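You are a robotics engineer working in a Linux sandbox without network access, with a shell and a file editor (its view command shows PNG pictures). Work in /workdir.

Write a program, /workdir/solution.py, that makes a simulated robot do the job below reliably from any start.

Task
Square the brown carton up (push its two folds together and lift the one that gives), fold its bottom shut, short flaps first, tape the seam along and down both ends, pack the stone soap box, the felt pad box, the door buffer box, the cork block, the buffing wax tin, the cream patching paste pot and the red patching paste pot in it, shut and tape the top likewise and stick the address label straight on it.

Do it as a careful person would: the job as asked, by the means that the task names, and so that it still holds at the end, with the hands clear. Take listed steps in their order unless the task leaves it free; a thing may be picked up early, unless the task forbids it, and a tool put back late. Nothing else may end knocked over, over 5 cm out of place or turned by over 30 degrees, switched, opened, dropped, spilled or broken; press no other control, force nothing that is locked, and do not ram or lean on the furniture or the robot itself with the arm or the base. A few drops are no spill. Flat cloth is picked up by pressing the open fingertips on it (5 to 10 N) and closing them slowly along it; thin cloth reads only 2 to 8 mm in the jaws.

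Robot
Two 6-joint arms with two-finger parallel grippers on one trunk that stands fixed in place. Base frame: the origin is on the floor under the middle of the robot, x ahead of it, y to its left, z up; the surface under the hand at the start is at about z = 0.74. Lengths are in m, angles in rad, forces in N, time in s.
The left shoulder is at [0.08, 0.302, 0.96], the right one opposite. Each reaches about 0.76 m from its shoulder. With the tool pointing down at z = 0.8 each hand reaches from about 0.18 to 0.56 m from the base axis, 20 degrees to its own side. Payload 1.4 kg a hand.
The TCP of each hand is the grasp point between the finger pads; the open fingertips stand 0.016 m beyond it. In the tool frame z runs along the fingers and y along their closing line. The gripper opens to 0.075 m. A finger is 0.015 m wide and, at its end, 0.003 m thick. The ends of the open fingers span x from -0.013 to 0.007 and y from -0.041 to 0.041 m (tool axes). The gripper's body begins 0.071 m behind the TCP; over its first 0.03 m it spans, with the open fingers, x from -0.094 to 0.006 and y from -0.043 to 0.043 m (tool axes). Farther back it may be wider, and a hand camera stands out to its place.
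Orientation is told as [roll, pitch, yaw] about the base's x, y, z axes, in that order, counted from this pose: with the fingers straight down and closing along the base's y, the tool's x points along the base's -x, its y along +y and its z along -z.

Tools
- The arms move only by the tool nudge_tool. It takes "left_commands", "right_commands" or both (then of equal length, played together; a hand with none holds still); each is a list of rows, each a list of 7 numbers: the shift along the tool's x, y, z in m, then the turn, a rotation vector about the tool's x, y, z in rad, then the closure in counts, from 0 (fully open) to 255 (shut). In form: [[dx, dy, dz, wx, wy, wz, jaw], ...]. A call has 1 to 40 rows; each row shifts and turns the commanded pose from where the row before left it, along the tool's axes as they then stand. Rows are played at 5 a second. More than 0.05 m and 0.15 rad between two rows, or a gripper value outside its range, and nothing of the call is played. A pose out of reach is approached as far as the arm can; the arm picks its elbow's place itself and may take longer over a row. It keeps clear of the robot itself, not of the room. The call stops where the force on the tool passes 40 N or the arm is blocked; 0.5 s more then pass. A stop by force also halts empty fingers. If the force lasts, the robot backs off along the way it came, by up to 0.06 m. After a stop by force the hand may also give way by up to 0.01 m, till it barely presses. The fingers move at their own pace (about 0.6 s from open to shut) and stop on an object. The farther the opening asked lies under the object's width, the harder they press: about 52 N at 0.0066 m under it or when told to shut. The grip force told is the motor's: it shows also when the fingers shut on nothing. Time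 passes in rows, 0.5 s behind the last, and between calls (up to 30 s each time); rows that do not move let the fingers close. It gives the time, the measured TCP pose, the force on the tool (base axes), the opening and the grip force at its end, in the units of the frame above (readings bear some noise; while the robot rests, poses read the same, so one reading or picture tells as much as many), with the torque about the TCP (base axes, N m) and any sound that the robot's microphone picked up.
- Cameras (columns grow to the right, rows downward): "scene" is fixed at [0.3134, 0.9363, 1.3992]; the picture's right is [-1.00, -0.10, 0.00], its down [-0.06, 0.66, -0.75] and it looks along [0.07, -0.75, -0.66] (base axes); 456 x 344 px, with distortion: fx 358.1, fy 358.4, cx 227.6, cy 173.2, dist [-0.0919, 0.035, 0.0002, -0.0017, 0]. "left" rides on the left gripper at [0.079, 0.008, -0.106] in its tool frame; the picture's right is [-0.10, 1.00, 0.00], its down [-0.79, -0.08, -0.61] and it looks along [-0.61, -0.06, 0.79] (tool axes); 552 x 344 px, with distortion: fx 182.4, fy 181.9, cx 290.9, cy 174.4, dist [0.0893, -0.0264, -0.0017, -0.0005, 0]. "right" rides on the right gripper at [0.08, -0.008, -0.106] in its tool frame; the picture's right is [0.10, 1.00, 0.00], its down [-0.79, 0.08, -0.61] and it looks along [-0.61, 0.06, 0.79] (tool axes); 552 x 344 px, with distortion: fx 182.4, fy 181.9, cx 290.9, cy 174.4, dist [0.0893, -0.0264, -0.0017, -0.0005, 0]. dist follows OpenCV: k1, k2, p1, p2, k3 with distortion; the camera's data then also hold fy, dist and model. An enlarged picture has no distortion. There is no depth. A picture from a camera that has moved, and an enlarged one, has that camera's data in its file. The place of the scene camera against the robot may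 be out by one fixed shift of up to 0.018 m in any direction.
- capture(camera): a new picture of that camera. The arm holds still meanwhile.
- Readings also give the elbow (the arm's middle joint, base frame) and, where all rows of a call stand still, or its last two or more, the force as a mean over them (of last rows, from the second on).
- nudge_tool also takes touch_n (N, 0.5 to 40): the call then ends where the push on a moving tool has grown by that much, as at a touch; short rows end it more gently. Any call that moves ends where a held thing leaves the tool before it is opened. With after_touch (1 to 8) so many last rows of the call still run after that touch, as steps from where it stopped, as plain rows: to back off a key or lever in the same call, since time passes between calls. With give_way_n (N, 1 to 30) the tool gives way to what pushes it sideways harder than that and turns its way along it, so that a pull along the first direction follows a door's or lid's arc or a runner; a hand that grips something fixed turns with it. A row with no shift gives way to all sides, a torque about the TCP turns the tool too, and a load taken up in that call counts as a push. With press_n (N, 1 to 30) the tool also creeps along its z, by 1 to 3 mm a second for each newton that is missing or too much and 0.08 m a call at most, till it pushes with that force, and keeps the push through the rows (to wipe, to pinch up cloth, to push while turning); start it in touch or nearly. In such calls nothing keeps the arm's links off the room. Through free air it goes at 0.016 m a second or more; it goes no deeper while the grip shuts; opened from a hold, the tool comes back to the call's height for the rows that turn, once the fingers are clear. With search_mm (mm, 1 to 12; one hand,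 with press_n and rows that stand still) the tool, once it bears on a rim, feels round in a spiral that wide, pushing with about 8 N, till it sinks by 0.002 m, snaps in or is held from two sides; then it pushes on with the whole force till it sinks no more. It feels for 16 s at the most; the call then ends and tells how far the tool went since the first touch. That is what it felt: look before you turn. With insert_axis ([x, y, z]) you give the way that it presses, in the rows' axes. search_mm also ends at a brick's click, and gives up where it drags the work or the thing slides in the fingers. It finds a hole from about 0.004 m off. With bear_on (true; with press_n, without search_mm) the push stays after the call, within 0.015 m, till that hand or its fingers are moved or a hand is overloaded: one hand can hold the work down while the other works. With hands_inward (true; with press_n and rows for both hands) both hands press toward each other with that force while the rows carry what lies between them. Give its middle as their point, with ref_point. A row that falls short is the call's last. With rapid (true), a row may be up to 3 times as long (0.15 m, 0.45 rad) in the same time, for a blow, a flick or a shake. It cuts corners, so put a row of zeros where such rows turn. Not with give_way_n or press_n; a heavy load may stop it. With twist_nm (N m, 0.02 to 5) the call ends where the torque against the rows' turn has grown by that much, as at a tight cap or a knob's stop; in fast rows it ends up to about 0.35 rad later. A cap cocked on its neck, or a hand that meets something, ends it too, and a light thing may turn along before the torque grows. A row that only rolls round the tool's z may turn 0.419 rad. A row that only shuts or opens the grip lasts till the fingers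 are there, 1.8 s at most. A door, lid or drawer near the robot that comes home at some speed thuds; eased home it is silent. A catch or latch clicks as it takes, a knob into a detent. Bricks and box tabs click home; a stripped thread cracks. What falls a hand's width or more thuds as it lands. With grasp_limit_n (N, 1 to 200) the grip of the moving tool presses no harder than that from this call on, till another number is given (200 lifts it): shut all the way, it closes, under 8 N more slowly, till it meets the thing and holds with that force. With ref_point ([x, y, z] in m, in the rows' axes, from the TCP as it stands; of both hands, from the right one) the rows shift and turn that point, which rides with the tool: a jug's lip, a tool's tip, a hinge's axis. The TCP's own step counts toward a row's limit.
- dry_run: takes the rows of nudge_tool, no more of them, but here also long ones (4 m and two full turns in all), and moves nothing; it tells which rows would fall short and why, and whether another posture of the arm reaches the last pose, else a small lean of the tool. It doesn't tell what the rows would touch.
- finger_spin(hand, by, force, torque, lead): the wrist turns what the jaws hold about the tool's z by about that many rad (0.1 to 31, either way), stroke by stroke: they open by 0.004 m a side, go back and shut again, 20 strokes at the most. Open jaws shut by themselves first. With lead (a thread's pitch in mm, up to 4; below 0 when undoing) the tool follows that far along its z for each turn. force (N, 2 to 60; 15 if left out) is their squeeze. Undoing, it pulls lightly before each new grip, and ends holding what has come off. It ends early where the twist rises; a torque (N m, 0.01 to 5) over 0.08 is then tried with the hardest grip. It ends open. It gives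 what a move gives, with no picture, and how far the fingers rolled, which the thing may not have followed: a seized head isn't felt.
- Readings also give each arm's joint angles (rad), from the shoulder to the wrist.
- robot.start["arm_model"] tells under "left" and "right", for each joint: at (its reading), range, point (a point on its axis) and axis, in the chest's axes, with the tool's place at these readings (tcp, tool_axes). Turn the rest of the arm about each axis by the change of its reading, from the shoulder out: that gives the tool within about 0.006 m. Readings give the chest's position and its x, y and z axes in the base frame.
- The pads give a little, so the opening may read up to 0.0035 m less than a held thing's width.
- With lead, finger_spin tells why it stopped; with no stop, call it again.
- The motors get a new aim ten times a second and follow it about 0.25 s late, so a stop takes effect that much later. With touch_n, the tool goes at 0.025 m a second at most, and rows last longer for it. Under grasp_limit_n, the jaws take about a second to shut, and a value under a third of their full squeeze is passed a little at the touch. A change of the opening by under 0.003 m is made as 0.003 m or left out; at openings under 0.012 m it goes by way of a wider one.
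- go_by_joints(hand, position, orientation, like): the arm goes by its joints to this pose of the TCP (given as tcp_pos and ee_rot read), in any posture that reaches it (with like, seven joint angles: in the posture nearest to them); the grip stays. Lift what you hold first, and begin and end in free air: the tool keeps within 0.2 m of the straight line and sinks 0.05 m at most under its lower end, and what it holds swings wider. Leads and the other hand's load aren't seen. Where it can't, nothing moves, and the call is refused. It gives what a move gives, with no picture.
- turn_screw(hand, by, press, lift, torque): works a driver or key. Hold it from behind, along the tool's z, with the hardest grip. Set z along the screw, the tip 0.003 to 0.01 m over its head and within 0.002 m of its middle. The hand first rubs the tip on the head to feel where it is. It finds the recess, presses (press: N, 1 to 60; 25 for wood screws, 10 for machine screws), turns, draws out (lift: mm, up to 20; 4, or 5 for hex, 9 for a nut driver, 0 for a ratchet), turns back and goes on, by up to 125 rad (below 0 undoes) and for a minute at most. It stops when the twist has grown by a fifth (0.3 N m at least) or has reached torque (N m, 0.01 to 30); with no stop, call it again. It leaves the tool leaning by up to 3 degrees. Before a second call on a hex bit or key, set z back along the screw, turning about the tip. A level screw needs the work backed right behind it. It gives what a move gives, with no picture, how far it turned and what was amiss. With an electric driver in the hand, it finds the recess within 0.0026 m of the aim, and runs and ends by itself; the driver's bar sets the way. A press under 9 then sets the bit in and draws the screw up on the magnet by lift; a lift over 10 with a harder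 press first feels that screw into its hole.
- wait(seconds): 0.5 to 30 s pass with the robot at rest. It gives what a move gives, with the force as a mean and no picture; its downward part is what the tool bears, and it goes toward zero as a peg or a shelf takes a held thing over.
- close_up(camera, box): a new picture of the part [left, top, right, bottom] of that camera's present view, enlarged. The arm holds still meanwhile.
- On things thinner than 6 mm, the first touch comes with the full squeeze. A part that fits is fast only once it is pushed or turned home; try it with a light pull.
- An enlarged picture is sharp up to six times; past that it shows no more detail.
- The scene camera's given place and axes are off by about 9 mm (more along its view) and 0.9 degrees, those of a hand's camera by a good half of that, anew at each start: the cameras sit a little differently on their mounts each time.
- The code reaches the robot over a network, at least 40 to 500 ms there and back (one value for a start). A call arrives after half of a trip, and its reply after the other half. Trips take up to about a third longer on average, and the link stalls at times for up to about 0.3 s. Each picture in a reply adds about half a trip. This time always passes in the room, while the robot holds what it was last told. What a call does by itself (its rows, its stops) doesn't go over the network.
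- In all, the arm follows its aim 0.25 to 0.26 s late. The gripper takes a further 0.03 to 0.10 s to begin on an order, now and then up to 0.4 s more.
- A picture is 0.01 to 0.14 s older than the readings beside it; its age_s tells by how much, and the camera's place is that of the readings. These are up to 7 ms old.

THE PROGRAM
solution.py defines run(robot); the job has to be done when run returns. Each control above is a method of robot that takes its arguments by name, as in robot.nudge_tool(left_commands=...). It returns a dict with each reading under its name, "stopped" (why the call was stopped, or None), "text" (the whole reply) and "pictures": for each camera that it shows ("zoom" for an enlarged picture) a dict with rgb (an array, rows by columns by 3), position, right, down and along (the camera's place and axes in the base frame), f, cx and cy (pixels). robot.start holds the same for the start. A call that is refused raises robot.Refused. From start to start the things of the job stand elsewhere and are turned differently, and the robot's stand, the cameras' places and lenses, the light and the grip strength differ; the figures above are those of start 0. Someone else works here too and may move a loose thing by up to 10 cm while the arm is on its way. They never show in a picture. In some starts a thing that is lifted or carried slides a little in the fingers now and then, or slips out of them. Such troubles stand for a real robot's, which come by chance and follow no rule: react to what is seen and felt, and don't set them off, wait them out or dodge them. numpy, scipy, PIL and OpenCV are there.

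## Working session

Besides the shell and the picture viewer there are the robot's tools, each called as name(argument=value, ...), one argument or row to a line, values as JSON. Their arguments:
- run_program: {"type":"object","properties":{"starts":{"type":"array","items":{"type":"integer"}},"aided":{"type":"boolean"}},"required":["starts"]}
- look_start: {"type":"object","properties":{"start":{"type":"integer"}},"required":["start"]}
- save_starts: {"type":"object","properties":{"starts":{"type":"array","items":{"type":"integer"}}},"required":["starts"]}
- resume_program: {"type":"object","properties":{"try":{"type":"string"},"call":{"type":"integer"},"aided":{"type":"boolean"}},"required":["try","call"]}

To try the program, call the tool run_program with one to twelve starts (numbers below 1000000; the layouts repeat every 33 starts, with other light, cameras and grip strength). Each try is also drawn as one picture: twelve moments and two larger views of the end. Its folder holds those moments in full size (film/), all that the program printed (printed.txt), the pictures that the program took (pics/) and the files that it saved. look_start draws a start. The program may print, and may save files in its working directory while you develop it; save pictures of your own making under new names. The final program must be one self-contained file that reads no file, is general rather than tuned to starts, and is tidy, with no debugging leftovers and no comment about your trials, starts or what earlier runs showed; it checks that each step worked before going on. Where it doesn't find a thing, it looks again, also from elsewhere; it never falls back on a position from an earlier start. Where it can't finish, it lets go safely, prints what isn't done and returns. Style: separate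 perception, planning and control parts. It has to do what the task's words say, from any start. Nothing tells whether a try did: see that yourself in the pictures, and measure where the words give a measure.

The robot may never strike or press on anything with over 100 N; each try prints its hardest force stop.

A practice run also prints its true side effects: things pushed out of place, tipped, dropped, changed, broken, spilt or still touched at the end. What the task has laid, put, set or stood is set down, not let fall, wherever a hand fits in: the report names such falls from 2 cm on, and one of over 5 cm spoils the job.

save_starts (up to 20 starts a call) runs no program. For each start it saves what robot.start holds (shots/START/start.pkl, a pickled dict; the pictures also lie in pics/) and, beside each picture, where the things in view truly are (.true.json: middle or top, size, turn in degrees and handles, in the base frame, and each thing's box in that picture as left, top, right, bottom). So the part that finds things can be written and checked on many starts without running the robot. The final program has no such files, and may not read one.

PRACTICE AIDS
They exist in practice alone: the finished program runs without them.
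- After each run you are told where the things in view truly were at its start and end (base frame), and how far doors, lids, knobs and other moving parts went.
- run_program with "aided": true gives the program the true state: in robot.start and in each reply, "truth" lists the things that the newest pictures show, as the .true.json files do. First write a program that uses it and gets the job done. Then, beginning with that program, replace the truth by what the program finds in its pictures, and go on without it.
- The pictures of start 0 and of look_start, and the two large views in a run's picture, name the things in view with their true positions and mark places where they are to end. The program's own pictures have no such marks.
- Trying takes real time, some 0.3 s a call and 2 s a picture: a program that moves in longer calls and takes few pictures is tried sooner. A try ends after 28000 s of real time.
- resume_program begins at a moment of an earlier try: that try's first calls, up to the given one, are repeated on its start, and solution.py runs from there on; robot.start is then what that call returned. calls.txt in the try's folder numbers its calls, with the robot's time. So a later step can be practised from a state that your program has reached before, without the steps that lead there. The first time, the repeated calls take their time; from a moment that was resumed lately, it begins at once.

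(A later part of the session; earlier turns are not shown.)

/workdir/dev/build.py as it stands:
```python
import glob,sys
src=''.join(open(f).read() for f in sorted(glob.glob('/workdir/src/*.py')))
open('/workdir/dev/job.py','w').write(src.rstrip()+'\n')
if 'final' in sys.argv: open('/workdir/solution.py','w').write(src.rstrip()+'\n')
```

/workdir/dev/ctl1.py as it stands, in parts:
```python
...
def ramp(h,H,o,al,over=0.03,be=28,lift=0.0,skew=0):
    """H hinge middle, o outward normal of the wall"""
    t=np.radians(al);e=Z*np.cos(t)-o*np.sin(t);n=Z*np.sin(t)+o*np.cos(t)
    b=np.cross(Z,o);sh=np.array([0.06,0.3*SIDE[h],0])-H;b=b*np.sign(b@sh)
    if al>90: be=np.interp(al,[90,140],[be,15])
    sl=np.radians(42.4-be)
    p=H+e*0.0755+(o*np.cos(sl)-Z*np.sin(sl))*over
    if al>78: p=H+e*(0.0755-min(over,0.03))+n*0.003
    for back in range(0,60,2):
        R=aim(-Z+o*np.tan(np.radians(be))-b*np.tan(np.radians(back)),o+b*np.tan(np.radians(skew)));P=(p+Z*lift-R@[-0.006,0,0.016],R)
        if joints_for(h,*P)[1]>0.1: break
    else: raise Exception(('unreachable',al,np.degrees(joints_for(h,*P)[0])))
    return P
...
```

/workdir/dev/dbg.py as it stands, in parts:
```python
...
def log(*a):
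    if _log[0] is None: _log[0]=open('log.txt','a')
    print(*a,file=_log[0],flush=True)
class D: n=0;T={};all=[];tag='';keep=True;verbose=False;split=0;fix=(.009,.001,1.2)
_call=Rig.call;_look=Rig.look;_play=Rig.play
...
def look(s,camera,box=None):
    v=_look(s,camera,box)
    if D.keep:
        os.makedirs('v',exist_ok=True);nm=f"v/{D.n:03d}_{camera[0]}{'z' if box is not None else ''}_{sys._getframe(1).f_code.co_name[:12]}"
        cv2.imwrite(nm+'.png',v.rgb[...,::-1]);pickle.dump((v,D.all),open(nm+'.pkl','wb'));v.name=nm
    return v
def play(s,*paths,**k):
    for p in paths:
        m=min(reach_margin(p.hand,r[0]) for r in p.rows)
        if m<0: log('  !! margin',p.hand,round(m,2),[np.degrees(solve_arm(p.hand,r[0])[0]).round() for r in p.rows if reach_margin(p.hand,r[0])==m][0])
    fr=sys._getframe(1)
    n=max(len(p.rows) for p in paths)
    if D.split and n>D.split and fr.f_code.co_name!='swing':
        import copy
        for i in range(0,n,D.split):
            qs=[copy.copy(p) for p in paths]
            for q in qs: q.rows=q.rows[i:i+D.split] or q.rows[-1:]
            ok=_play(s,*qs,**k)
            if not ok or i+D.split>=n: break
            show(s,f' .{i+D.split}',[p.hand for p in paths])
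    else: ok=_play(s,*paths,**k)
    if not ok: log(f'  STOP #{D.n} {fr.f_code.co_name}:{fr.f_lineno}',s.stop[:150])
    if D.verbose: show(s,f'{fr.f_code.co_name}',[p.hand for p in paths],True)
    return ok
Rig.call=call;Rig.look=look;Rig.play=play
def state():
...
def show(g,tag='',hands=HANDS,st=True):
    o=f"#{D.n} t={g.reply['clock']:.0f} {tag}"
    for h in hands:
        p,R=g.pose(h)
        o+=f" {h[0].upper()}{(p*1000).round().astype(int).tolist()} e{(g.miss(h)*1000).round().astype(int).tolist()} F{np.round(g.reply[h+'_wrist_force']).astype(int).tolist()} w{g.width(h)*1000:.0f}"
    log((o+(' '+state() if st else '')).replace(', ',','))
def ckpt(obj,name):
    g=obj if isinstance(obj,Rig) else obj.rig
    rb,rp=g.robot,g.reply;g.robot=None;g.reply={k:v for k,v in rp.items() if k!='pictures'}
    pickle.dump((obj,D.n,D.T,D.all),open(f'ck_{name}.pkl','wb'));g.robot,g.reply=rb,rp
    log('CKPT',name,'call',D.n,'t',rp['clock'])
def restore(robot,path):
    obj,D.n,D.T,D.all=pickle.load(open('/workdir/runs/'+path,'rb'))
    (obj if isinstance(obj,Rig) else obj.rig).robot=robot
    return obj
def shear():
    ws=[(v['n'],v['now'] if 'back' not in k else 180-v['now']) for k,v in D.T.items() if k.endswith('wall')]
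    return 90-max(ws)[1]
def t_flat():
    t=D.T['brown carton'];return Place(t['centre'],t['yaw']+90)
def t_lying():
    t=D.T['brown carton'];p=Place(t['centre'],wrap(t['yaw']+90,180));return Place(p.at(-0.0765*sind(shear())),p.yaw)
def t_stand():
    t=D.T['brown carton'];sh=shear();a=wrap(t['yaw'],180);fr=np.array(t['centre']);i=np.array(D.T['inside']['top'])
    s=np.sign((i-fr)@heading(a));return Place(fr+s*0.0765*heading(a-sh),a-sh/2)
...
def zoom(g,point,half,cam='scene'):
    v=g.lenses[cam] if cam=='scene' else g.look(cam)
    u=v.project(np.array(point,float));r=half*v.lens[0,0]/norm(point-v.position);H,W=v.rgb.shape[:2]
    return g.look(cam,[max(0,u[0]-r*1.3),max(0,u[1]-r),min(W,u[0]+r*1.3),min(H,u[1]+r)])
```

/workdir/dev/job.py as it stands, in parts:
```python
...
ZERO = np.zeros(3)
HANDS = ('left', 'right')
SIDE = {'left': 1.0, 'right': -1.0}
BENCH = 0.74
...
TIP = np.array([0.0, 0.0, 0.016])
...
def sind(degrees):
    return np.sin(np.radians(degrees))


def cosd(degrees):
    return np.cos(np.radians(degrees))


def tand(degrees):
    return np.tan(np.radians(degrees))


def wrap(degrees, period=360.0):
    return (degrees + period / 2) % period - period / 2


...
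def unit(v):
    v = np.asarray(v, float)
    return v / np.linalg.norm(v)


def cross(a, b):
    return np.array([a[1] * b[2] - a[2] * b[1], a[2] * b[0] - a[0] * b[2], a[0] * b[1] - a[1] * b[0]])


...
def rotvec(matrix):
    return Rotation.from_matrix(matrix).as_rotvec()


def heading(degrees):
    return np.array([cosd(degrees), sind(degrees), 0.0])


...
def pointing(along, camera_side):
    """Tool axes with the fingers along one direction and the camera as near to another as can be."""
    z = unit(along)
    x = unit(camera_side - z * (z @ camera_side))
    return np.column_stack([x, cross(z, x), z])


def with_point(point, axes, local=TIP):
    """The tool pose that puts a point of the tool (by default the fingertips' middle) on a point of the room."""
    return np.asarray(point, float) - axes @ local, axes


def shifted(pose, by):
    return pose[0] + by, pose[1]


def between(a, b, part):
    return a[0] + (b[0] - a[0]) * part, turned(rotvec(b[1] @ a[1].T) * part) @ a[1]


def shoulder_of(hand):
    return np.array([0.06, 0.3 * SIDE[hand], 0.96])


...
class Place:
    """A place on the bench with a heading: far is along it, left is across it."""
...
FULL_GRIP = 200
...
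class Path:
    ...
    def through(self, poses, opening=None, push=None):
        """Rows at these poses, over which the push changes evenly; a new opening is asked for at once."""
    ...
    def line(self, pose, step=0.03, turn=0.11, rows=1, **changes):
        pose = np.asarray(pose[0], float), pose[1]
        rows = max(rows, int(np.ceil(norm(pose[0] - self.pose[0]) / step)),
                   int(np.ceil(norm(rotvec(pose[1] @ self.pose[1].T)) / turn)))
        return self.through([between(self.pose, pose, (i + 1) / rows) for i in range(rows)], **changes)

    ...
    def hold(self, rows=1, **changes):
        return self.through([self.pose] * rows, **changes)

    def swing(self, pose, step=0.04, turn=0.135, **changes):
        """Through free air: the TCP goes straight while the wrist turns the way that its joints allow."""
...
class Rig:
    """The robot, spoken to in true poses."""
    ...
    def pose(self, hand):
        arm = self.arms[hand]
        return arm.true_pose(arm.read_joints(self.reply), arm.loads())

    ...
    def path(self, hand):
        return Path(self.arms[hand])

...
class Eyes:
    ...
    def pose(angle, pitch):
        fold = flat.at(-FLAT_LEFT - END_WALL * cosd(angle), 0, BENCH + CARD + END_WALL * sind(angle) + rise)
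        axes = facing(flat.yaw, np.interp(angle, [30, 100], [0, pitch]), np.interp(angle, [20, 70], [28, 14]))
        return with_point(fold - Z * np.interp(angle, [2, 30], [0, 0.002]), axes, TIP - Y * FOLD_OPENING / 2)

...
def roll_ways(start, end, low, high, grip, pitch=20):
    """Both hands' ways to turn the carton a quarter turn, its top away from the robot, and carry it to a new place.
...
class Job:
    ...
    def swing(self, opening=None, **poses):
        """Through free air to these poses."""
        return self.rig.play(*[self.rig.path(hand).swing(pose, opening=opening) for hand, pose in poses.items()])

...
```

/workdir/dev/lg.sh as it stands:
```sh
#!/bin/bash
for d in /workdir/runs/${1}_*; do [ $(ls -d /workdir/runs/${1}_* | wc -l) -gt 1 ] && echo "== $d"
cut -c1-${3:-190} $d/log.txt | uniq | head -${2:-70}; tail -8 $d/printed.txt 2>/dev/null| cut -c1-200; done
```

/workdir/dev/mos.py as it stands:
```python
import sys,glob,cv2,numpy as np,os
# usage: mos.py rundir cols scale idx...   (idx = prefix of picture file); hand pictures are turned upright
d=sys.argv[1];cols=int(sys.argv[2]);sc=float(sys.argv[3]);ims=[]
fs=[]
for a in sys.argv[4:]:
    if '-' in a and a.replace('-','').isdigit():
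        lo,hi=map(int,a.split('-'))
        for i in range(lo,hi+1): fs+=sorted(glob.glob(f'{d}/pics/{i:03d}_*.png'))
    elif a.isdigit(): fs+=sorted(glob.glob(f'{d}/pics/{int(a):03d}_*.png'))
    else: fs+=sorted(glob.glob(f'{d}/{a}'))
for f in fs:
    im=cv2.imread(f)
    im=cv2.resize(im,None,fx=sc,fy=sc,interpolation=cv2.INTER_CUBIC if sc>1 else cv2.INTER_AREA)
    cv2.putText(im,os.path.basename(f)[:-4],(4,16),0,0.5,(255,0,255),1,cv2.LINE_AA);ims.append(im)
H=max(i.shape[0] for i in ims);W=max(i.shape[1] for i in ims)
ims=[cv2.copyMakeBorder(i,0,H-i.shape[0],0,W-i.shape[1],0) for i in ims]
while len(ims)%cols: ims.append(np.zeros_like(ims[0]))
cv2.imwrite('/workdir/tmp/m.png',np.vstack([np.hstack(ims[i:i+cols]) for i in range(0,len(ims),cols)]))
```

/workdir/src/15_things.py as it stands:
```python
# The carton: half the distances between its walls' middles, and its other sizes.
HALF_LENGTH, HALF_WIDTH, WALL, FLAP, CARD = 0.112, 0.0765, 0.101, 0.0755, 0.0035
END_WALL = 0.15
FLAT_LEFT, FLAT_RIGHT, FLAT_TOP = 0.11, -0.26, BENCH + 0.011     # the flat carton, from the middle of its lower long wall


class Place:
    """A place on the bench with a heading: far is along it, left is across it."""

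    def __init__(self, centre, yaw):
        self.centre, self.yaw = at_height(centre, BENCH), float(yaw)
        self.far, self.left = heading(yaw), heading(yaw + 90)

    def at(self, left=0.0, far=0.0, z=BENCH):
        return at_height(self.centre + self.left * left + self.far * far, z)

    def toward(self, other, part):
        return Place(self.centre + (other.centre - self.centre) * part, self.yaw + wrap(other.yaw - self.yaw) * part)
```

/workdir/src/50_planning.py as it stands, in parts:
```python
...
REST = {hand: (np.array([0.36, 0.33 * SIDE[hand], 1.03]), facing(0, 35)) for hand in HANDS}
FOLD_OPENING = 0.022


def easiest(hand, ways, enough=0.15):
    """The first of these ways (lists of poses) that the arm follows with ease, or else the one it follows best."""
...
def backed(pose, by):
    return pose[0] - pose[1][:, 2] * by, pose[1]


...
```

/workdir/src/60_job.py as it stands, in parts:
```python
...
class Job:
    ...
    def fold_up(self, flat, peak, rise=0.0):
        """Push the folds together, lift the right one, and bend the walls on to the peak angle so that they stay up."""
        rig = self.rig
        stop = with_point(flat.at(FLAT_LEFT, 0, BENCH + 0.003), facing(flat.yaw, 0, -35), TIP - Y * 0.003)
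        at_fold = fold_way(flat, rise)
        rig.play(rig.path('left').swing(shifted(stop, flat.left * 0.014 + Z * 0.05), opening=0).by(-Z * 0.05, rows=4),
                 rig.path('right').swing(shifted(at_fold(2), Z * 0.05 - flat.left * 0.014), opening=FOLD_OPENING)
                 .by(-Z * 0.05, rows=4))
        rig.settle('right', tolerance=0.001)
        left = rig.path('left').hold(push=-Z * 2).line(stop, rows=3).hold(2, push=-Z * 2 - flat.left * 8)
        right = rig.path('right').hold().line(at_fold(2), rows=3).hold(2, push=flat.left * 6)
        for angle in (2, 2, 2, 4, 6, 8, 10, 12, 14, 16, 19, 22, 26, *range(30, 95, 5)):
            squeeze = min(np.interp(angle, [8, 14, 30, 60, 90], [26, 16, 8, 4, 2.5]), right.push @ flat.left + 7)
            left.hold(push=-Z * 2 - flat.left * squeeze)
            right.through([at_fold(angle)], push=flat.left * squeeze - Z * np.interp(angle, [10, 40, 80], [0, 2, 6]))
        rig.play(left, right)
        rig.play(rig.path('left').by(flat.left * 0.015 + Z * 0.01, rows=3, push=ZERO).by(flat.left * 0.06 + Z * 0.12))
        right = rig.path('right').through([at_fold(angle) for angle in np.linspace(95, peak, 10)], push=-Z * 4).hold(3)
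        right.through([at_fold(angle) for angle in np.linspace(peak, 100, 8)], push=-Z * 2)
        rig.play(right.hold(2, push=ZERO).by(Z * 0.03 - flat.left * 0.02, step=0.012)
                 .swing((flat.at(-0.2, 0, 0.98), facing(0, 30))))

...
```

View /workdir/tmp/m.png

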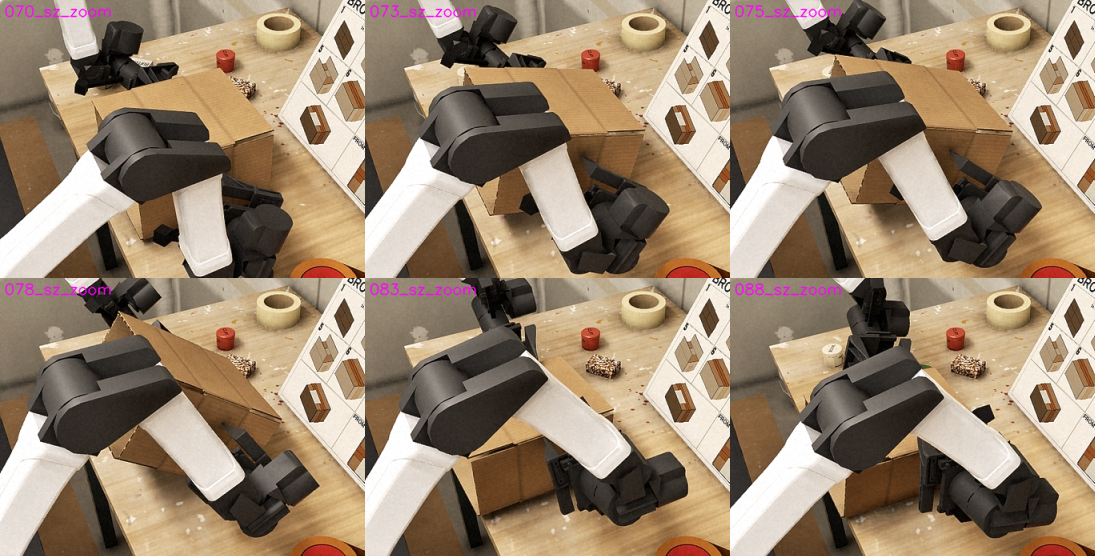

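```bash
cd /workdir; cat > solution.py <<'E'
import sys; sys.path.insert(0,'/workdir/dev')
from dbg import *
def run(robot):
    j=restore(robot,'038_start9/ck_sq.pkl');g=rig=j.rig
    start,end=t_lying(),Place([.46,0.0],0)
    ways = roll_ways(start,end,(-.126,-.0783),(.126,.0783),(0,0.0))
    outward = {hand: start.left * SIDE[hand] for hand in HANDS}
    j.swing(0.07, **{hand: shifted(ways[hand][0], outward[hand] * 0.05 + Z * 0.05) for hand in HANDS})
    rig.play(*[rig.path(hand).line(shifted(ways[hand][0], outward[hand] * 0.02)) for hand in HANDS])
    F=14
    rig.play(*[rig.path(hand).line(ways[hand][0], rows=4).hold(4, push=-outward[hand] * F) for hand in HANDS])
    paths = {hand: rig.path(hand) for hand in HANDS}
    for i,(left, right) in enumerate(list(zip(ways['left'], ways['right']))[1:]):
        paths = {hand: rig.path(hand) for hand in HANDS}
        squeeze = unit(right[0] - left[0]) * F
        paths['left'].through([between(paths['left'].pose, left, 0.5), left], push=squeeze)
        paths['right'].through([between(paths['right'].pose, right, 0.5), right], push=-squeeze)
        rig.play(*paths.values());show(g)
        o=[]
        for h in HANDS:
            p,R=g.pose(h);t=D.T[h+' wall'];c=np.array(t['centre'])
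            o+=[(R.T@(p+R@TIP-c)*1000).round(),np.degrees(R.T@rotvec(R@g.arms[h].goal[1].T)).round(1),D.n-t['n']]
        log('     ',*o,[v for k,v in g.reply.items() if 'sound' in k or 'hear' in k])
        if i in (3,4,5,6,7): g.look('left');g.look('right')
        if abs(shear())>15: log(g.reply['text']);break
E
```

```text
(no output)
```

resume_program(
  try="runs/038_start9",
  call=65,
  aided=true,
)

```text
start 9: the program ran to its end; ended at 109 s after 18 calls; force stops 0; side effects: carton right is still touched; carton left is still touched; picture: runs/042_start9/film.png
truly, at the start (base frame, m): brown carton middle [0.498, -0.03, 0.742], turned -98.0 degrees; stone soap box middle [0.429, 0.272, 0.754], turned -140.0 degrees; brown carton inside top [0.454, -0.024, 0.818], turned -98.0 degrees; felt pad box middle [0.559, 0.254, 0.756], turned 136.0 degrees; door buffer box middle [0.51, 0.42, 0.752], turned 135.0 degrees; cork block middle [0.682, 0.232, 0.753], turned 36.0 degrees; buffing wax tin middle [0.374, 0.162, 0.755], turned 38.0 degrees; patching paste pot middle [0.417, 0.404, 0.76], turned 57.0 degrees; patching paste pot middle [0.702, 0.341, 0.76], turned -101.0 degrees; address label middle [0.611, -0.557, 0.815], turned -79.0 degrees; brown carton front bottom flap middle [0.41, -0.018, 0.742], turned to 0.0 degrees (shut 90.0, open 0.0); brown carton back bottom flap middle [0.389, -0.166, 0.751], turned to 0.0 degrees (shut 90.0, open 0.0); brown carton left bottom flap middle [0.419, 0.016, 0.748], turned to 0.0 degrees (shut 90.0, open 0.0); brown carton back wall middle [0.477, -0.179, 0.751], turned to 178.0 degrees (shut 90.0, open 0.0); brown carton left wall middle [0.503, 0.005, 0.748], turned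 to 2.0 degrees (shut 90.0, open 0.0); brown carton right wall middle [0.472, -0.214, 0.744], turned to 2.0 degrees (shut 90.0, open 0.0)
truly, at the end (base frame, m): stone soap box middle [0.429, 0.272, 0.754], turned -140.0 degrees; brown carton inside top [0.353, 0.047, 0.858], turned -78.0 degrees; cork block middle [0.682, 0.232, 0.753], turned 36.0 degrees; buffing wax tin middle [0.374, 0.189, 0.755], turned 35.0 degrees; patching paste pot middle [0.702, 0.341, 0.76], turned -101.0 degrees; address label middle [0.611, -0.557, 0.815], turned -79.0 degrees; brown carton right wall middle [0.428, -0.096, 0.909], turned to 47.3 degrees (shut 90.0, open 0.0); brown carton right top flap middle [0.511, -0.079, 0.909], turned to -0.0 degrees (shut 90.0, open 0.0); brown carton right bottom flap middle [0.345, -0.113, 0.909], turned to -0.0 degrees (shut 90.0, open 0.0); brown carton left top flap middle [0.47, 0.119, 0.815], turned to -0.0 degrees (shut 90.0, open 0.0); brown carton left wall middle [0.387, 0.102, 0.815], turned to 47.3 degrees (shut 90.0, open 0.0); brown carton back wall middle [0.412, -0.018, 0.935], turned to 132.7 degrees (shut 90.0, open 0.0); brown carton back top flap middle [0.499, 0.0, 0.935], turned to 0.1 degrees (shut 90.0, open 0.0); brown carton front top flap middle [0.49, 0.042, 0.789], turned to 1.1 degrees (shut 90.0, open 0.0); brown carton back bottom flap middle [0.325, -0.036, 0.935], turned to 0.0 degrees (shut 90.0, open 0.0); brown carton left bottom flap middle [0.304, 0.084, 0.815], turned to 1.1 degrees (shut 90.0, open 0.0)
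truly, parts that move: brown carton front bottom flap turns from 90 (shut) to 0 (open) degrees: 0 at the start, 0 to 0.1 on the way, 0.1 at the end; brown carton back bottom flap turns from 90 (shut) to 0 (open) degrees: 0 at the start, 0 to 0 on the way, 0 at the end; brown carton left bottom flap turns from 90 (shut) to 0 (open) degrees: 0 at the start, 0 to 1.1 on the way, 1.1 at the end; brown carton back wall turns from 90 (shut) to 0 (open) degrees: 178 at the start, 89.2 to 178 on the way, 132.7 at the end; brown carton left wall turns from 90 (shut) to 0 (open) degrees: 2 at the start, 2 to 90.8 on the way, 47.3 at the end; brown carton right wall turns from 90 (shut) to 0 (open) degrees: 2 at the start, 2 to 90.8 on the way, 47.3 at the end; brown carton left top flap turns from 90 (shut) to 0 (open) degrees: 0 at the start, 0 to 0 on the way, -0 at the end; brown carton right top flap turns from 90 (shut) to 0 (open) degrees: -0 at the start, -0 to -0 on the way, -0 at the end
```

```bash
cd /workdir; dev/lg.sh 042 60 260; python3 dev/mos.py runs/042_start9 4 0.6 'v/*.png'
```

```text
#69 t=100  L[461,137,833] e[-7,-4,-5] F[2,12,-5] w70 R[466,-116,833] e[-8,5,-5] F[4,-12,-6] w70 W=89.9 |[461,10,754] y-89 t1
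      [-5. -3.  3.] [-0.4  0.9 -0.9] 0 [-4.  1.  0.] [0.3 1.2 0.9] 0 []
#70 t=101  L[461,137,851] e[-6,-3,-3] F[4,12,-4] w70 R[464,-116,850] e[-8,6,-4] F[4,-12,-4] w70 W=90.4 |[450,10,772] y-89 t9
      [-4. -3.  2.] [-0.7  0.9 -1.1] 0 [-4.  1.  1.] [0.4 1.3 1.1] 0 []
#71 t=102  L[462,137,864] e[-5,-2,-4] F[-2,12,-4] w70 R[464,-117,866] e[-8,6,-2] F[-1,-10,-4] w70 W=89.9 |[440,10,788] y-90 t16
      [-4. -4.  2.] [-0.4  0.7 -0.5] 0 [-5.  2.  1.] [0.5 1.3 0.4] 0 []
#72 t=103  L[462,137,877] e[-4,-2,-3] F[-1,11,-5] w70 R[463,-117,877] e[-7,6,-3] F[-2,-10,-5] w70 W=90.4 |[430,9,804] y-90 t24
      [-3. -4.  2.] [-0.5  0.4 -0.5] 0 [-4.  2.  1.] [0.7 1.4 0.5] 0 []
#75 t=105  L[463,136,888] e[-2,-1,-3] F[2,12,-4] w70 R[463,-118,889] e[-6,7,-1] F[-1,-10,-4] w70 W=90.7 |[423,8,819] y-90 t30
      [-3. -5.  2.] [-0.1  0.2  0. ] 0 [-4.  2.  1.] [ 0.5  1.4 -0.2] 0 []
#78 t=107  L[463,135,894] e[-1,-1,-5] F[2,10,-6] w70 R[462,-119,897] e[-6,7,-2] F[-1,-9,-4] w70 W=90.8 |[412,6,832] y-91 t39
      [-2. -4.  1.] [-0.4  0.2 -0.6] 0 [-5.  3.  1.] [0.9 1.5 0.4] 0 []
#81 t=108  L[449,107,904] e[-16,-29,0] F[-1,0,-4] w70 R[450,-100,902] e[-17,26,-2] F[-1,0,-4] w70 W=47.2 |[411,33,789] y-77 t25
      [ 55. -88.  -3.] [-3.6  2.3  1.2] 0 [-15.   6.   5.] [ 3.2  2.6 -0.9] 0 []
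clock: 108.2
left_tcp_pos: [0.444, 0.0997, 0.9038]
left_ee_rot: [-0.888, 1.073, 0.674]
left_wrist_force: [-1.2, -0.1, -3.9]
left_moment: [0.1, -0.01, 0.02]
left_gripper_width: 0.0704
left_grasp_force: 0.0
left_joint angles: [0.073, 0.691, 0.0, 1.911, 0.157, 0.33, 1.574]
left_elbow: [0.248, 0.286, 1.1629]
right_tcp_pos: [0.4466, -0.1014, 0.8917]
right_ee_rot: [0.834, 1.023, -0.733]
right_wrist_force: [-0.9, 0.0, -4.0]
right_moment: [0.06, -0.04, 0.04]
right_gripper_width: 0.0697
right_grasp_force: 0.1
right_joint angles: [0.072, 0.7, 0.0, 1.908, 0.162, 0.384, 1.543]
right_elbow: [0.25, -0.2859, 1.1621]
left joints allow a turn about the tool's z of: [3.84, -0.349]
right joints allow a turn about the tool's z of: [0.524, -3.665]
chest position: [-0.0003, 0.0002, 0.9602]
chest axes: [[1.0, 0.0, 0.0], [0.0, 1.0, 0.0], [0.0, 0.0, 1.0]]
```

View /workdir/tmp/m.png

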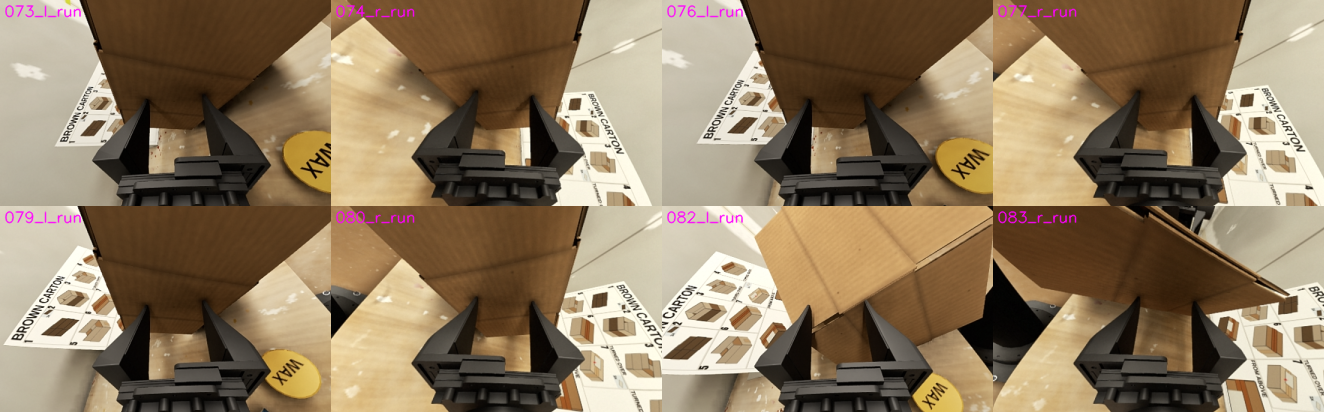

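```bash
cd /workdir; cat >> src/15_things.py <<'E'
E
python3 - <<'E'
import re
p='/workdir/src/15_things.py';s=open(p).read()
s=s.replace("END_WALL = 0.15\n","END_WALL = 0.15\nRIM = {'bottom': BENCH + 0.1765, 'top': BENCH + 0.1045}           # the long flaps' hinges while that end is up\nSHORT_DROP = 0.004                                                # the short flaps' hinges lie that much lower\n")
open(p,'w').write(s)
p='/workdir/src/50_planning.py';s=open(p).read()
s=s.rstrip()+'''


def pinch_pose(hinge, yaw, rise, lean=40):
    """The left hand on the edge of a long flap that points at the robot and rise degrees up."""
    flap, left = -heading(yaw) * cosd(rise) + Z * sind(rise), heading(yaw + 90)
    return hinge + flap * (FLAP - 0.022), pointing(-flap * cosd(lean) - left * sind(lean), left)


def stand_way(lying, end, height):
    """The left hand's way to stand the lying carton up by its upper long flap, whose hinge ends that high."""
    first = Place(lying.at(0, height - WALL / 2), lying.yaw)
    last = Place(end.at(0, -HALF_WIDTH - CARD / 2), end.yaw)
    way = []
    for tilt, rise, moved, turned_by, lift in ((0, 20, 0, 0, 0), (5, 20, 0, 0, 0), (18, 20, 0, 0, 0.003),
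                                               (35, 37, 0.25, 0, 0.005), (55, 57, 0.6, 0, 0.01), (70, 72, 0.85, 0.3, 0.02),
                                               (85, 87, 1, 1, 0.015), (90, 92, 1, 1, 0.008), (90, 91, 1, 1, 0)):
        edge = Place(first.toward(last, moved).centre, first.toward(last, turned_by).yaw)
        hinge = edge.at(0, (2 * HALF_WIDTH + CARD / 2) * sind(tilt) - height * cosd(tilt),
                        BENCH + lift + height * sind(tilt) + (2 * HALF_WIDTH + CARD / 2) * cosd(tilt))
        way.append(pinch_pose(hinge, edge.yaw, rise))
    return way


def leaning(hand, pose_at, margin=0.1):
    """The pose with the least lean, from 0 to 60 degrees, that the arm reaches with ease."""
    return easiest(hand, ([pose_at(lean)] for lean in range(0, 62, 2)), margin)[0]


def ramp_pose(hand, hinge, outward, angle, lift=0.0):
    """The shut fingers' sloping side on the edge of a flap that is folded in by that angle."""
    along = cross(Z, outward)
    along = along * np.sign(along @ (shoulder_of(hand) - hinge))
    edge = hinge + (Z * cosd(angle) - outward * sind(angle)) * FLAP
    point = edge + (outward * cosd(14) - Z * sind(14)) * 0.03 + Z * lift
    return leaning(hand, lambda lean: with_point(point, pointing(outward * tand(28) - along * tand(lean) - Z, outward),
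                                                 TIP - X * 0.006))


def straddle_pose(hand, hinge, outward, far, inner, depth):
    """Open fingers across an end wall: the inner fingertip that far in from the hinge and that deep under it."""
    point = hinge - outward * (inner - STRADDLE / 2) - Z * depth - far * 0.015
    return leaning(hand, lambda lean: with_point(point, pointing(far * tand(lean) - Z, -far)), 0.08)


'''
s=s.replace("FOLD_OPENING = 0.022\n","FOLD_OPENING, STRADDLE = 0.022, 0.06\n")
open(p,'w').write(s)
p='/workdir/src/60_job.py';s=open(p).read()
s=s.rstrip()+'''

    def stand_up(self, lying, end, height):
        """Take the lying carton by its upper long flap and stand it with that end up."""
        rig = self.rig
        way = stand_way(lying, end, height)
        rig.play(rig.path('left').swing(backed(way[0], 0.07), opening=0.06).line(way[0], step=0.015)
                 .line(way[1], rows=3, opening=0.02).line(way[2], rows=4, opening=0), grasp_limit_n=30)
        path = rig.path('left')
        for pose in way[3:]:
            path.line(pose, step=0.02, turn=0.08)
        rig.play(path.hold(2, push=-Z * 2).hold(push=ZERO))
        rig.play(rig.path('left').hold(3, opening=0.04).line(backed(way[-1], 0.06), step=0.02).swing(REST['left']),
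                 grasp_limit_n=FULL_GRIP)

    def bend_flap(self, hand, hinge, outward, angle):
        rig = self.rig
        path = rig.path(hand).swing(ramp_pose(hand, hinge, outward, 0, 0.03), opening=0)
        path.line(ramp_pose(hand, hinge, outward, 0), step=0.01).hold(push=-Z * 3)
        path.through([ramp_pose(hand, hinge, outward, part) for part in np.linspace(0, angle, 14)[1:]]).hold(2)
        path.line(ramp_pose(hand, hinge, outward, angle - 25), rows=3, push=ZERO)
        rig.play(path.line(ramp_pose(hand, hinge, outward, angle - 25, 0.05)))

    def crease_flap(self, hinge, outward, far):
        rig = self.rig

        def pose(inner, depth):
            return straddle_pose('right', hinge, outward, far, inner, depth)

        path = rig.path('right').swing(pose(0.02, -0.1), opening=STRADDLE).line(pose(0.02, -0.045))
        for inner, depth in ((0.027, -0.025), (0.038, -0.008), (0.048, 0.008), (0.054, 0.025)):
            path.line(pose(inner, depth), step=0.008, push=-Z * 2)
        rig.play(path)
        rig.play(rig.path('right').line(pose(STRADDLE / 2 + 0.0105, 0.025), rows=4, opening=0.022).hold(2), grasp_limit_n=30)
        rig.play(rig.path('right').line(pose(0.052, 0.025), rows=3, opening=STRADDLE, push=ZERO).line(pose(0.05, -0.1)),
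                 grasp_limit_n=FULL_GRIP)
'''
open(p,'w').write(s)
E
sed -i 's/self.fold_up(flat, 135)/self.fold_up(flat, 145)/' src/60_job.py
python3 dev/build.py; cat > solution.py <<'E'
import sys; sys.path.insert(0,'/workdir/dev')
from dbg import *
def run(robot):
    j=restore(robot,'038_start9/ck_sq.pkl');g=rig=j.rig
    D.verbose=True
    j.swing(right=REST['right'])
    j.stand_up(t_lying(),Place([.45,-0.03],30),0.1765);g.look('scene');ckpt(j,'t1')
    for s in (1,-1):
        c=t_stand();log(c.centre,c.yaw)
        H=c.at(s*HALF_LENGTH,0,RIM['bottom']-SHORT_DROP)
        D.split=8
        j.bend_flap('right',H,c.left*s,72);zoom(g,c.at(0,0,.93),.2)
        c=t_stand();log(c.centre,c.yaw);H=c.at(s*HALF_LENGTH,0,RIM['bottom']-SHORT_DROP)
        j.crease_flap(H,c.left*s,c.far);zoom(g,c.at(0,0,.93),.2)
    j.swing(right=REST['right']);zoom(g,c.at(0,0,.93),.2);show(g)
    ckpt(j,'short')
E
```

```text
(no output)
```

resume_program(
  try="runs/038_start9",
  call=65,
  aided=true,
)

```text
start 9: the program ran to its end; ended at 179 s after 38 calls; force stops 0; side effects: none; picture: runs/043_start9/film.png
truly, at the start (base frame, m): brown carton middle [0.498, -0.03, 0.742], turned -98.0 degrees; stone soap box middle [0.429, 0.272, 0.754], turned -140.0 degrees; brown carton inside top [0.454, -0.024, 0.818], turned -98.0 degrees; felt pad box middle [0.559, 0.254, 0.756], turned 136.0 degrees; door buffer box middle [0.51, 0.42, 0.752], turned 135.0 degrees; cork block middle [0.682, 0.232, 0.753], turned 36.0 degrees; buffing wax tin middle [0.374, 0.162, 0.755], turned 38.0 degrees; patching paste pot middle [0.417, 0.404, 0.76], turned 57.0 degrees; patching paste pot middle [0.702, 0.341, 0.76], turned -101.0 degrees; address label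 middle [0.611, -0.557, 0.815], turned -79.0 degrees; brown carton front bottom flap middle [0.41, -0.018, 0.742], turned to 0.0 degrees (shut 90.0, open 0.0); brown carton back bottom flap middle [0.389, -0.166, 0.751], turned to 0.0 degrees (shut 90.0, open 0.0); brown carton left bottom flap middle [0.419, 0.016, 0.748], turned to 0.0 degrees (shut 90.0, open 0.0); brown carton back wall middle [0.477, -0.179, 0.751], turned to 178.0 degrees (shut 90.0, open 0.0); brown carton left wall middle [0.503, 0.005, 0.748], turned to 2.0 degrees (shut 90.0, open 0.0); brown carton right wall middle [0.472, -0.214, 0.744], turned to 2.0 degrees (shut 90.0, open 0.0)
truly, at the end (base frame, m): brown carton middle [0.239, -0.131, 0.858], turned -106.0 degrees; stone soap box middle [0.429, 0.272, 0.754], turned -140.0 degrees; brown carton inside top [0.308, -0.152, 0.909], turned -106.0 degrees; felt pad box middle [0.559, 0.254, 0.756], turned 136.0 degrees; door buffer box middle [0.51, 0.42, 0.752], turned 135.0 degrees; cork block middle [0.682, 0.232, 0.753], turned 36.0 degrees; buffing wax tin middle [0.374, 0.189, 0.755], turned 35.0 degrees; patching paste pot middle [0.417, 0.404, 0.76], turned 57.0 degrees; patching paste pot middle [0.702, 0.341, 0.76], turned -101.0 degrees; address label middle [0.611, -0.557, 0.815], turned -79.0 degrees; brown carton right bottom flap middle [0.261, -0.283, 0.946], turned to -1.3 degrees (shut 90.0, open 0.0); brown carton back bottom flap middle [0.353, -0.219, 0.957], turned to 4.1 degrees (shut 90.0, open 0.0); brown carton right wall middle [0.269, -0.282, 0.861], turned to 70.4 degrees (shut 90.0, open 0.0); brown carton back wall middle [0.363, -0.22, 0.869], turned to 109.6 degrees (shut 90.0, open 0.0); brown carton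 front bottom flap middle [0.228, -0.13, 0.946], turned to -6.2 degrees (shut 90.0, open 0.0); brown carton right top flap middle [0.276, -0.282, 0.776], turned to 0.2 degrees (shut 90.0, open 0.0)
truly, parts that move: brown carton front bottom flap turns from 90 (shut) to 0 (open) degrees: 0 at the start, -18 to 0.1 on the way, -6.2 at the end; brown carton back bottom flap turns from 90 (shut) to 0 (open) degrees: 0 at the start, -3 to 19.3 on the way, 4.1 at the end; brown carton left bottom flap turns from 90 (shut) to 0 (open) degrees: 0 at the start, -2 to 1.1 on the way, -2 at the end; brown carton back wall turns from 90 (shut) to 0 (open) degrees: 178 at the start, 99 to 178 on the way, 109.6 at the end; brown carton left wall turns from 90 (shut) to 0 (open) degrees: 2 at the start, 2 to 81 on the way, 69.1 at the end; brown carton right wall turns from 90 (shut) to 0 (open) degrees: 2 at the start, 2 to 81 on the way, 70.4 at the end; brown carton left top flap turns from 90 (shut) to 0 (open) degrees: 0 at the start, 0 to 0.3 on the way, 0.3 at the end; brown carton right top flap turns from 90 (shut) to 0 (open) degrees: -0 at the start, -0 to 0.2 on the way, 0.2 at the end
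```

```bash
cd /workdir; dev/lg.sh 043 60 200; python3 dev/mos.py runs/043_start9 3 0.8 'v/*.png'
```

```text
#66 t=94 swing R[360,-332,1032] e[0,-2,2] F[3,0,3] w22 W=81.0 |[470,22,742] y-89 t0
#67 t=101 stand_up L[424,9,959] e[-2,0,-5] F[0,-1,0] w3 W=78.5 bbf=-3 |[484,22,776] y-89 t17
#68 t=107 stand_up L[519,10,981] e[2,2,11] F[6,-2,5] w3 W=76.4 |[381,-51,866] y-60 t90
#69 t=111 stand_up L[359,331,1034] e[0,1,4] F[4,1,3] w40 W=76.3 |[381,-51,866] y-60 t90
CKPT t1 call 70 t 110.6
[0.3595 0.0221 0.74  ] -66.65
  !! margin right -0.55 [  27.   35.   74.   38.   35. -150.]
#71 t=113  .8 R[403,-200,1021] e[-3,0,-6] F[-5,0,-3] w0 W=76.3 |[381,-51,866] y-60 t90
#72 t=116  .16 R[448,-68,1017] e[-3,-2,-6] F[-5,-2,-3] w0 W=76.3 |[381,-51,866] y-60 t90
#73 t=118  .24 R[495,54,998] e[-1,-11,-21] F[-7,-3,0] w0 W=76.3 |[381,-51,866] y-59 t90
#74 t=121  .32 R[484,51,995] e[15,-3,13] F[6,2,7] w0 W=78.1 bbf=8 |[381,-56,867] y-59 t90
  STOP #75 bend_flap:906 stopped in row 9 (right hand): the arm was blocked (hand on something outside); the commanded pose is now the measured one
#75 t=124 bend_flap R[467,40,996] e[0,0,0] F[-1,1,1] w0 W=77.5 bbf=9 |[368,-66,866] y-57 t90
[ 0.3945 -0.1371  0.74  ] -63.05
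  !! margin right -0.51 [ 23.  57.  14. 109.  90.  86.]
#77 t=126  .8 R[478,18,1011] e[3,4,8] F[-5,-3,-3] w60 W=66.8 bbf=7 |[351,-82,866] y-48 t90
#78 t=129  .16 R[478,-13,1008] e[-4,-1,-4] F[-10,-3,-4] w60 W=66.6 bbf=6 |[349,-84,866] y-48 t90
#79 t=131  .24 R[463,-50,982] e[-2,-1,-3] F[-8,-3,-4] w60 W=70.3 bbf=6 |[292,-92,866] y-66 t90
#80 t=133  .32 R[549,-46,1033] e[59,25,7] F[-3,-1,0] w60 W=70.4 bbf=6 |[293,-93,866] y-67 t90
#81 t=136  .40 R[497,-71,924] e[18,6,-13] F[-1,0,-1] w60 W=70.4 bbf=6 |[278,-90,864] y-71 t88
#82 t=138 crease_flap R[451,-92,879] e[-16,-10,-24] F[0,2,-3] w60 W=70.2 bbf=6 |[257,-92,857] y-76 t83
#83 t=140 crease_flap R[470,-84,894] e[-9,-7,-10] F[-5,-1,0] w22 W=70.2 bbf=6 |[266,-92,861] y-75 t88
  !! margin right -0.4 [ 23.  55.  14. 111.  90.  86.]
  STOP #84 crease_flap:919 out of reach: row 8 (row 8: joint 4 at its end (1 is at the shoulder); short by 0.02 m and 0.035 rad)
#84 t=142 crease_flap R[549,-51,1022] e[0,0,0] F[-3,-1,-1] w60 W=70.2 bbf=6 |[266,-92,861] y-76 t88
[ 0.2735 -0.0155  0.74  ] -85.69999999999999
#86 t=145  .8 R[248,-43,1021] e[-5,-6,-4] F[1,1,0] w0 W=71.0 bbf=6 |[193,-88,819] y-89 t62
#87 t=147  .16 R[147,-33,990] e[5,-3,-7] F[-1,0,2] w0 W=71.2 bbf=6 |[193,-88,820] y-89 t63
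#88 t=150  .24 R[195,-29,982] e[3,-4,12] F[-5,-2,11] w0 W=73.0 bbf=16 |[210,-87,843] y-92 t77
#89 t=152  .32 R[192,-32,982] e[-3,-7,18] F[3,2,13] w0 W=73.3 bbf=19 fbf=-3 rbf=-3 |[210,-90,844] y-92 t78
#90 t=154 bend_flap R[189,-34,1020] e[-1,-4,-1] F[4,3,3] w0 W=71.9 bbf=6 |[188,-88,822] y-89 t66
[ 0.2101 -0.0151  0.74  ] -97.85
  !! margin right -1.08 [  82.    1.  111.   68.   90. -180.]
#92 t=156  .8 R[169,-27,1015] e[2,3,-2] F[3,4,2] w60 W=71.9 bbf=6 |[188,-88,822] y-89 t66
#93 t=158  .16 R[166,-30,1005] e[1,3,-1] F[4,6,3] w60 W=71.9 bbf=6 |[188,-88,822] y-89 t66
#94 t=161  .24 R[159,-10,1010] e[2,-1,0] F[3,4,3] w60 W=71.9 bbf=6 |[188,-88,822] y-89 t66
#95 t=163  .32 R[132,-5,1024] e[31,-21,-2] F[1,4,0] w60 W=71.9 bbf=6 |[188,-88,822] y-89 t66
  STOP #96 crease_flap:917 out of reach: row 8 (row 8: joint 6 at its end (1 is at the shoulder); short by 0.003 m and 0.14 rad)
#96 t=166 crease_flap R[132,-22,947] e[0,0,0] F[-3,1,6] w60 W=71.6 bbf=6 |[193,-89,818] y-89 t62
  !! margin right -1.05 [ 80.   3. 119.  58.  90. 178.]
#97 t=168  .8 R[116,-18,919] e[-3,-21,4] F[-11,-1,15] w22 W=68.3 bbf=6 fbf=-18 |[202,-82,815] y-89 t54
  STOP #98 crease_flap:918 out of reach: row 3 (row 3: joint 6 at its end (1 is at the shoulder); short by 0.004 m and 0.14 rad)
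#98 t=169 crease_flap R[148,-16,901] e[0,0,0] F[0,1,4] w22 W=68.7 bbf=6 fbf=-9 ftf=-4 |[215,-82,820] y-89 t42
  !! margin right -1.05 [  78.    3.  119.   58.   90. -178.]
#99 t=172  .8 R[156,-27,897] e[26,-32,-5] F[-2,0,1] w60 W=68.8 bbf=6 fbf=-9 ftf=-3 |[214,-80,820] y-90 t43
  STOP #100 crease_flap:919 out of reach: row 3 (row 3: joint 6 at its end (1 is at the shoulder); short by 0.003 m and 0.122 rad)
#100 t=173 crease_flap R[158,-27,897] e[0,0,0] F[-2,-4,2] w60 W=69.1 bbf=6 fbf=-9 ftf=-3 |[214,-80,820] y-90 t43
#102 t=179 swing R[361,-328,1026] e[0,2,-5] F[-4,2,-3] w60 W=70.4 bbf=4 fbf=-6 |[249,-125,857] y-105 t85
#103 t=179  L[358,331,1032] e[-2,1,2] F[0,0,-1] w40 R[361,-328,1026] e[0,2,-5] F[-4,2,-3] w60 W=70.4 bbf=4 fbf=-6 |[249,-125,858] y-105 t85
CKPT short call 103 t 179.0
```

View /workdir/tmp/m.png

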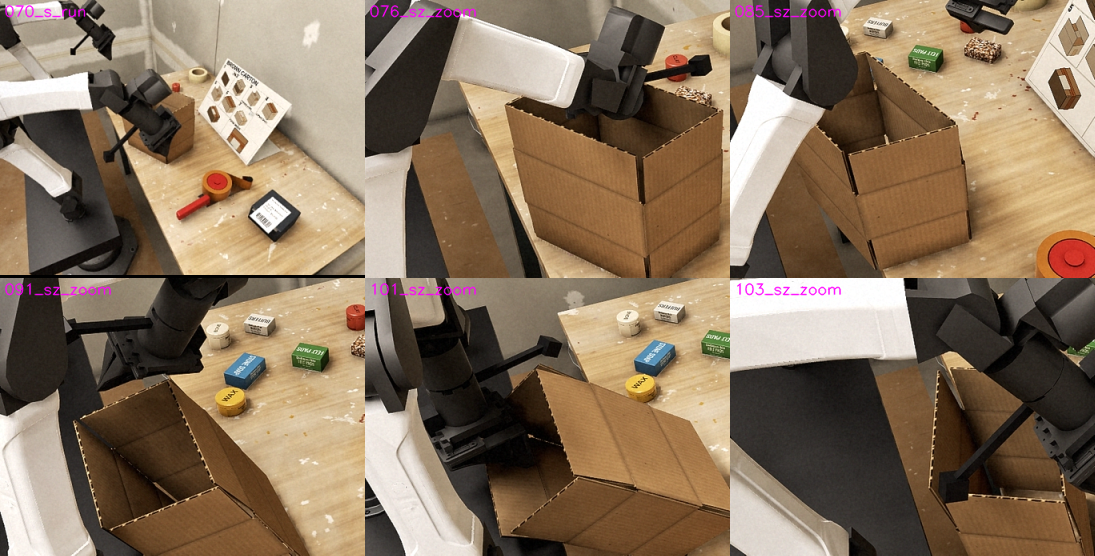

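```bash
cd /workdir; python3 - <<'E'
p='/workdir/dev/dbg.py';s=open(p).read()
s=s.replace("a=wrap(t['yaw'],180);fr=","a=wrap(t['yaw']+90,180);fr=")
s=s.replace("split=0;","split=0;strict=True;")
s=s.replace("""==m][0])
    fr=""","""==m][0])
        if m<-0.1 and D.strict: raise SystemExit('margin')
    fr=""")
s=s.replace("""    return ok
Rig.call""","""    if not ok and D.strict and 'left the tool' not in s.stop and 'touch_n' not in k: s.look('scene');raise SystemExit('stop')
    return ok
Rig.call""")
s=s.replace("raise SystemExit(","raise Exception(")
open(p,'w').write(s)
p='/workdir/src/60_job.py';s=open(p).read()
s=s.replace("push=-Z * 4).hold(3)\n","push=-Z * 4).hold(10)\n")
open(p,'w').write(s)
E
python3 dev/build.py; cat > solution.py <<'E'
import sys; sys.path.insert(0,'/workdir/dev')
from dbg import *
def run(robot):
    j=restore(robot,'036_start9/ck_drag.pkl');g=rig=j.rig
    D.verbose=True
    j.fold_up(t_flat(),148)
    j.swing(right=REST['right']);ckpt(j,'sq')
    j.stand_up(t_lying(),Place([.45,-0.03],30),0.1765);g.look('scene');ckpt(j,'t1')
    for s in (1,-1):
        c=t_stand();log(c.centre,c.yaw)
        H=c.at(s*HALF_LENGTH,0,RIM['bottom']-SHORT_DROP)
        D.split=10
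        j.bend_flap('right',H,c.left*s,72);zoom(g,c.at(0,0,.93),.2)
        c=t_stand();log(c.centre,c.yaw);H=c.at(s*HALF_LENGTH,0,RIM['bottom']-SHORT_DROP)
        j.crease_flap(H,c.left*s,c.far);zoom(g,c.at(0,0,.93),.2)
    j.swing(right=REST['right']);zoom(g,c.at(0,0,.93),.2);show(g)
    ckpt(j,'short')
E
```

```text
(no output)
```

resume_program(
  try="runs/036_start9",
  call=49,
  aided=true,
)

```text
start 9: the program ran to its end; ended at 151 s after 34 calls; force stops 0; side effects: none; picture: runs/044_start9/film.png
truly, at the start (base frame, m): brown carton middle [0.498, -0.03, 0.742], turned -98.0 degrees; stone soap box middle [0.429, 0.272, 0.754], turned -140.0 degrees; brown carton inside top [0.454, -0.024, 0.818], turned -98.0 degrees; felt pad box middle [0.559, 0.254, 0.756], turned 136.0 degrees; door buffer box middle [0.51, 0.42, 0.752], turned 135.0 degrees; cork block middle [0.682, 0.232, 0.753], turned 36.0 degrees; buffing wax tin middle [0.374, 0.162, 0.755], turned 38.0 degrees; patching paste pot middle [0.417, 0.404, 0.76], turned 57.0 degrees; patching paste pot middle [0.702, 0.341, 0.76], turned -101.0 degrees; address label middle [0.611, -0.557, 0.815], turned -79.0 degrees; brown carton front bottom flap middle [0.41, -0.018, 0.742], turned to 0.0 degrees (shut 90.0, open 0.0); brown carton back bottom flap middle [0.389, -0.166, 0.751], turned to 0.0 degrees (shut 90.0, open 0.0); brown carton left bottom flap middle [0.419, 0.016, 0.748], turned to 0.0 degrees (shut 90.0, open 0.0); brown carton back wall middle [0.477, -0.179, 0.751], turned to 178.0 degrees (shut 90.0, open 0.0); brown carton left wall middle [0.503, 0.005, 0.748], turned to 2.0 degrees (shut 90.0, open 0.0); brown carton right wall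 middle [0.472, -0.214, 0.744], turned to 2.0 degrees (shut 90.0, open 0.0)
truly, at the end (base frame, m): brown carton middle [0.365, -0.087, 0.866], turned -70.0 degrees; stone soap box middle [0.429, 0.272, 0.754], turned -140.0 degrees; brown carton inside top [0.437, -0.06, 0.911], turned -70.0 degrees; felt pad box middle [0.559, 0.254, 0.756], turned 136.0 degrees; door buffer box middle [0.51, 0.42, 0.752], turned 135.0 degrees; cork block middle [0.682, 0.232, 0.753], turned 36.0 degrees; buffing wax tin middle [0.374, 0.191, 0.755], turned 35.0 degrees; patching paste pot middle [0.417, 0.404, 0.76], turned 57.0 degrees; patching paste pot middle [0.702, 0.341, 0.76], turned -101.0 degrees; address label middle [0.611, -0.557, 0.815], turned -79.0 degrees; brown carton right bottom flap middle [0.467, -0.134, 0.929], turned to 66.0 degrees (shut 90.0, open 0.0); brown carton front bottom flap middle [0.364, -0.087, 0.955], turned to -1.4 degrees (shut 90.0, open 0.0); brown carton right wall middle [0.478, -0.167, 0.866], turned to 87.5 degrees (shut 90.0, open 0.0); red tape gun middle [0.504, -0.369, 0.769], turned 7.0 degrees; brown carton left wall middle [0.399, 0.042, 0.866], turned to 87.5 degrees (shut 90.0, open 0.0); brown carton right top flap middle [0.477, -0.167, 0.782], turned to -0.0 degrees (shut 90.0, open 0.0)
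truly, parts that move: brown carton front bottom flap turns from 90 (shut) to 0 (open) degrees: 0 at the start, -1.6 to 0.1 on the way, -1.4 at the end; brown carton back bottom flap turns from 90 (shut) to 0 (open) degrees: 0 at the start, -2.6 to 0.6 on the way, -0.7 at the end; brown carton left bottom flap turns from 90 (shut) to 0 (open) degrees: 0 at the start, 0 to 143.9 on the way, 76.1 at the end; brown carton back wall turns from 90 (shut) to 0 (open) degrees: 178 at the start, 89.8 to 178 on the way, 92.5 at the end; brown carton left wall turns from 90 (shut) to 0 (open) degrees: 2 at the start, 2 to 90.3 on the way, 87.5 at the end; brown carton right wall turns from 90 (shut) to 0 (open) degrees: 2 at the start, 2 to 87.5 on the way, 87.5 at the end; brown carton right bottom flap turns from 90 (shut) to 0 (open) degrees: -0 at the start, -0 to 129.2 on the way, 66 at the end; brown carton back top flap turns from 90 (shut) to 0 (open) degrees: 0 at the start, 0 to 0 on the way, 0 at the end
```

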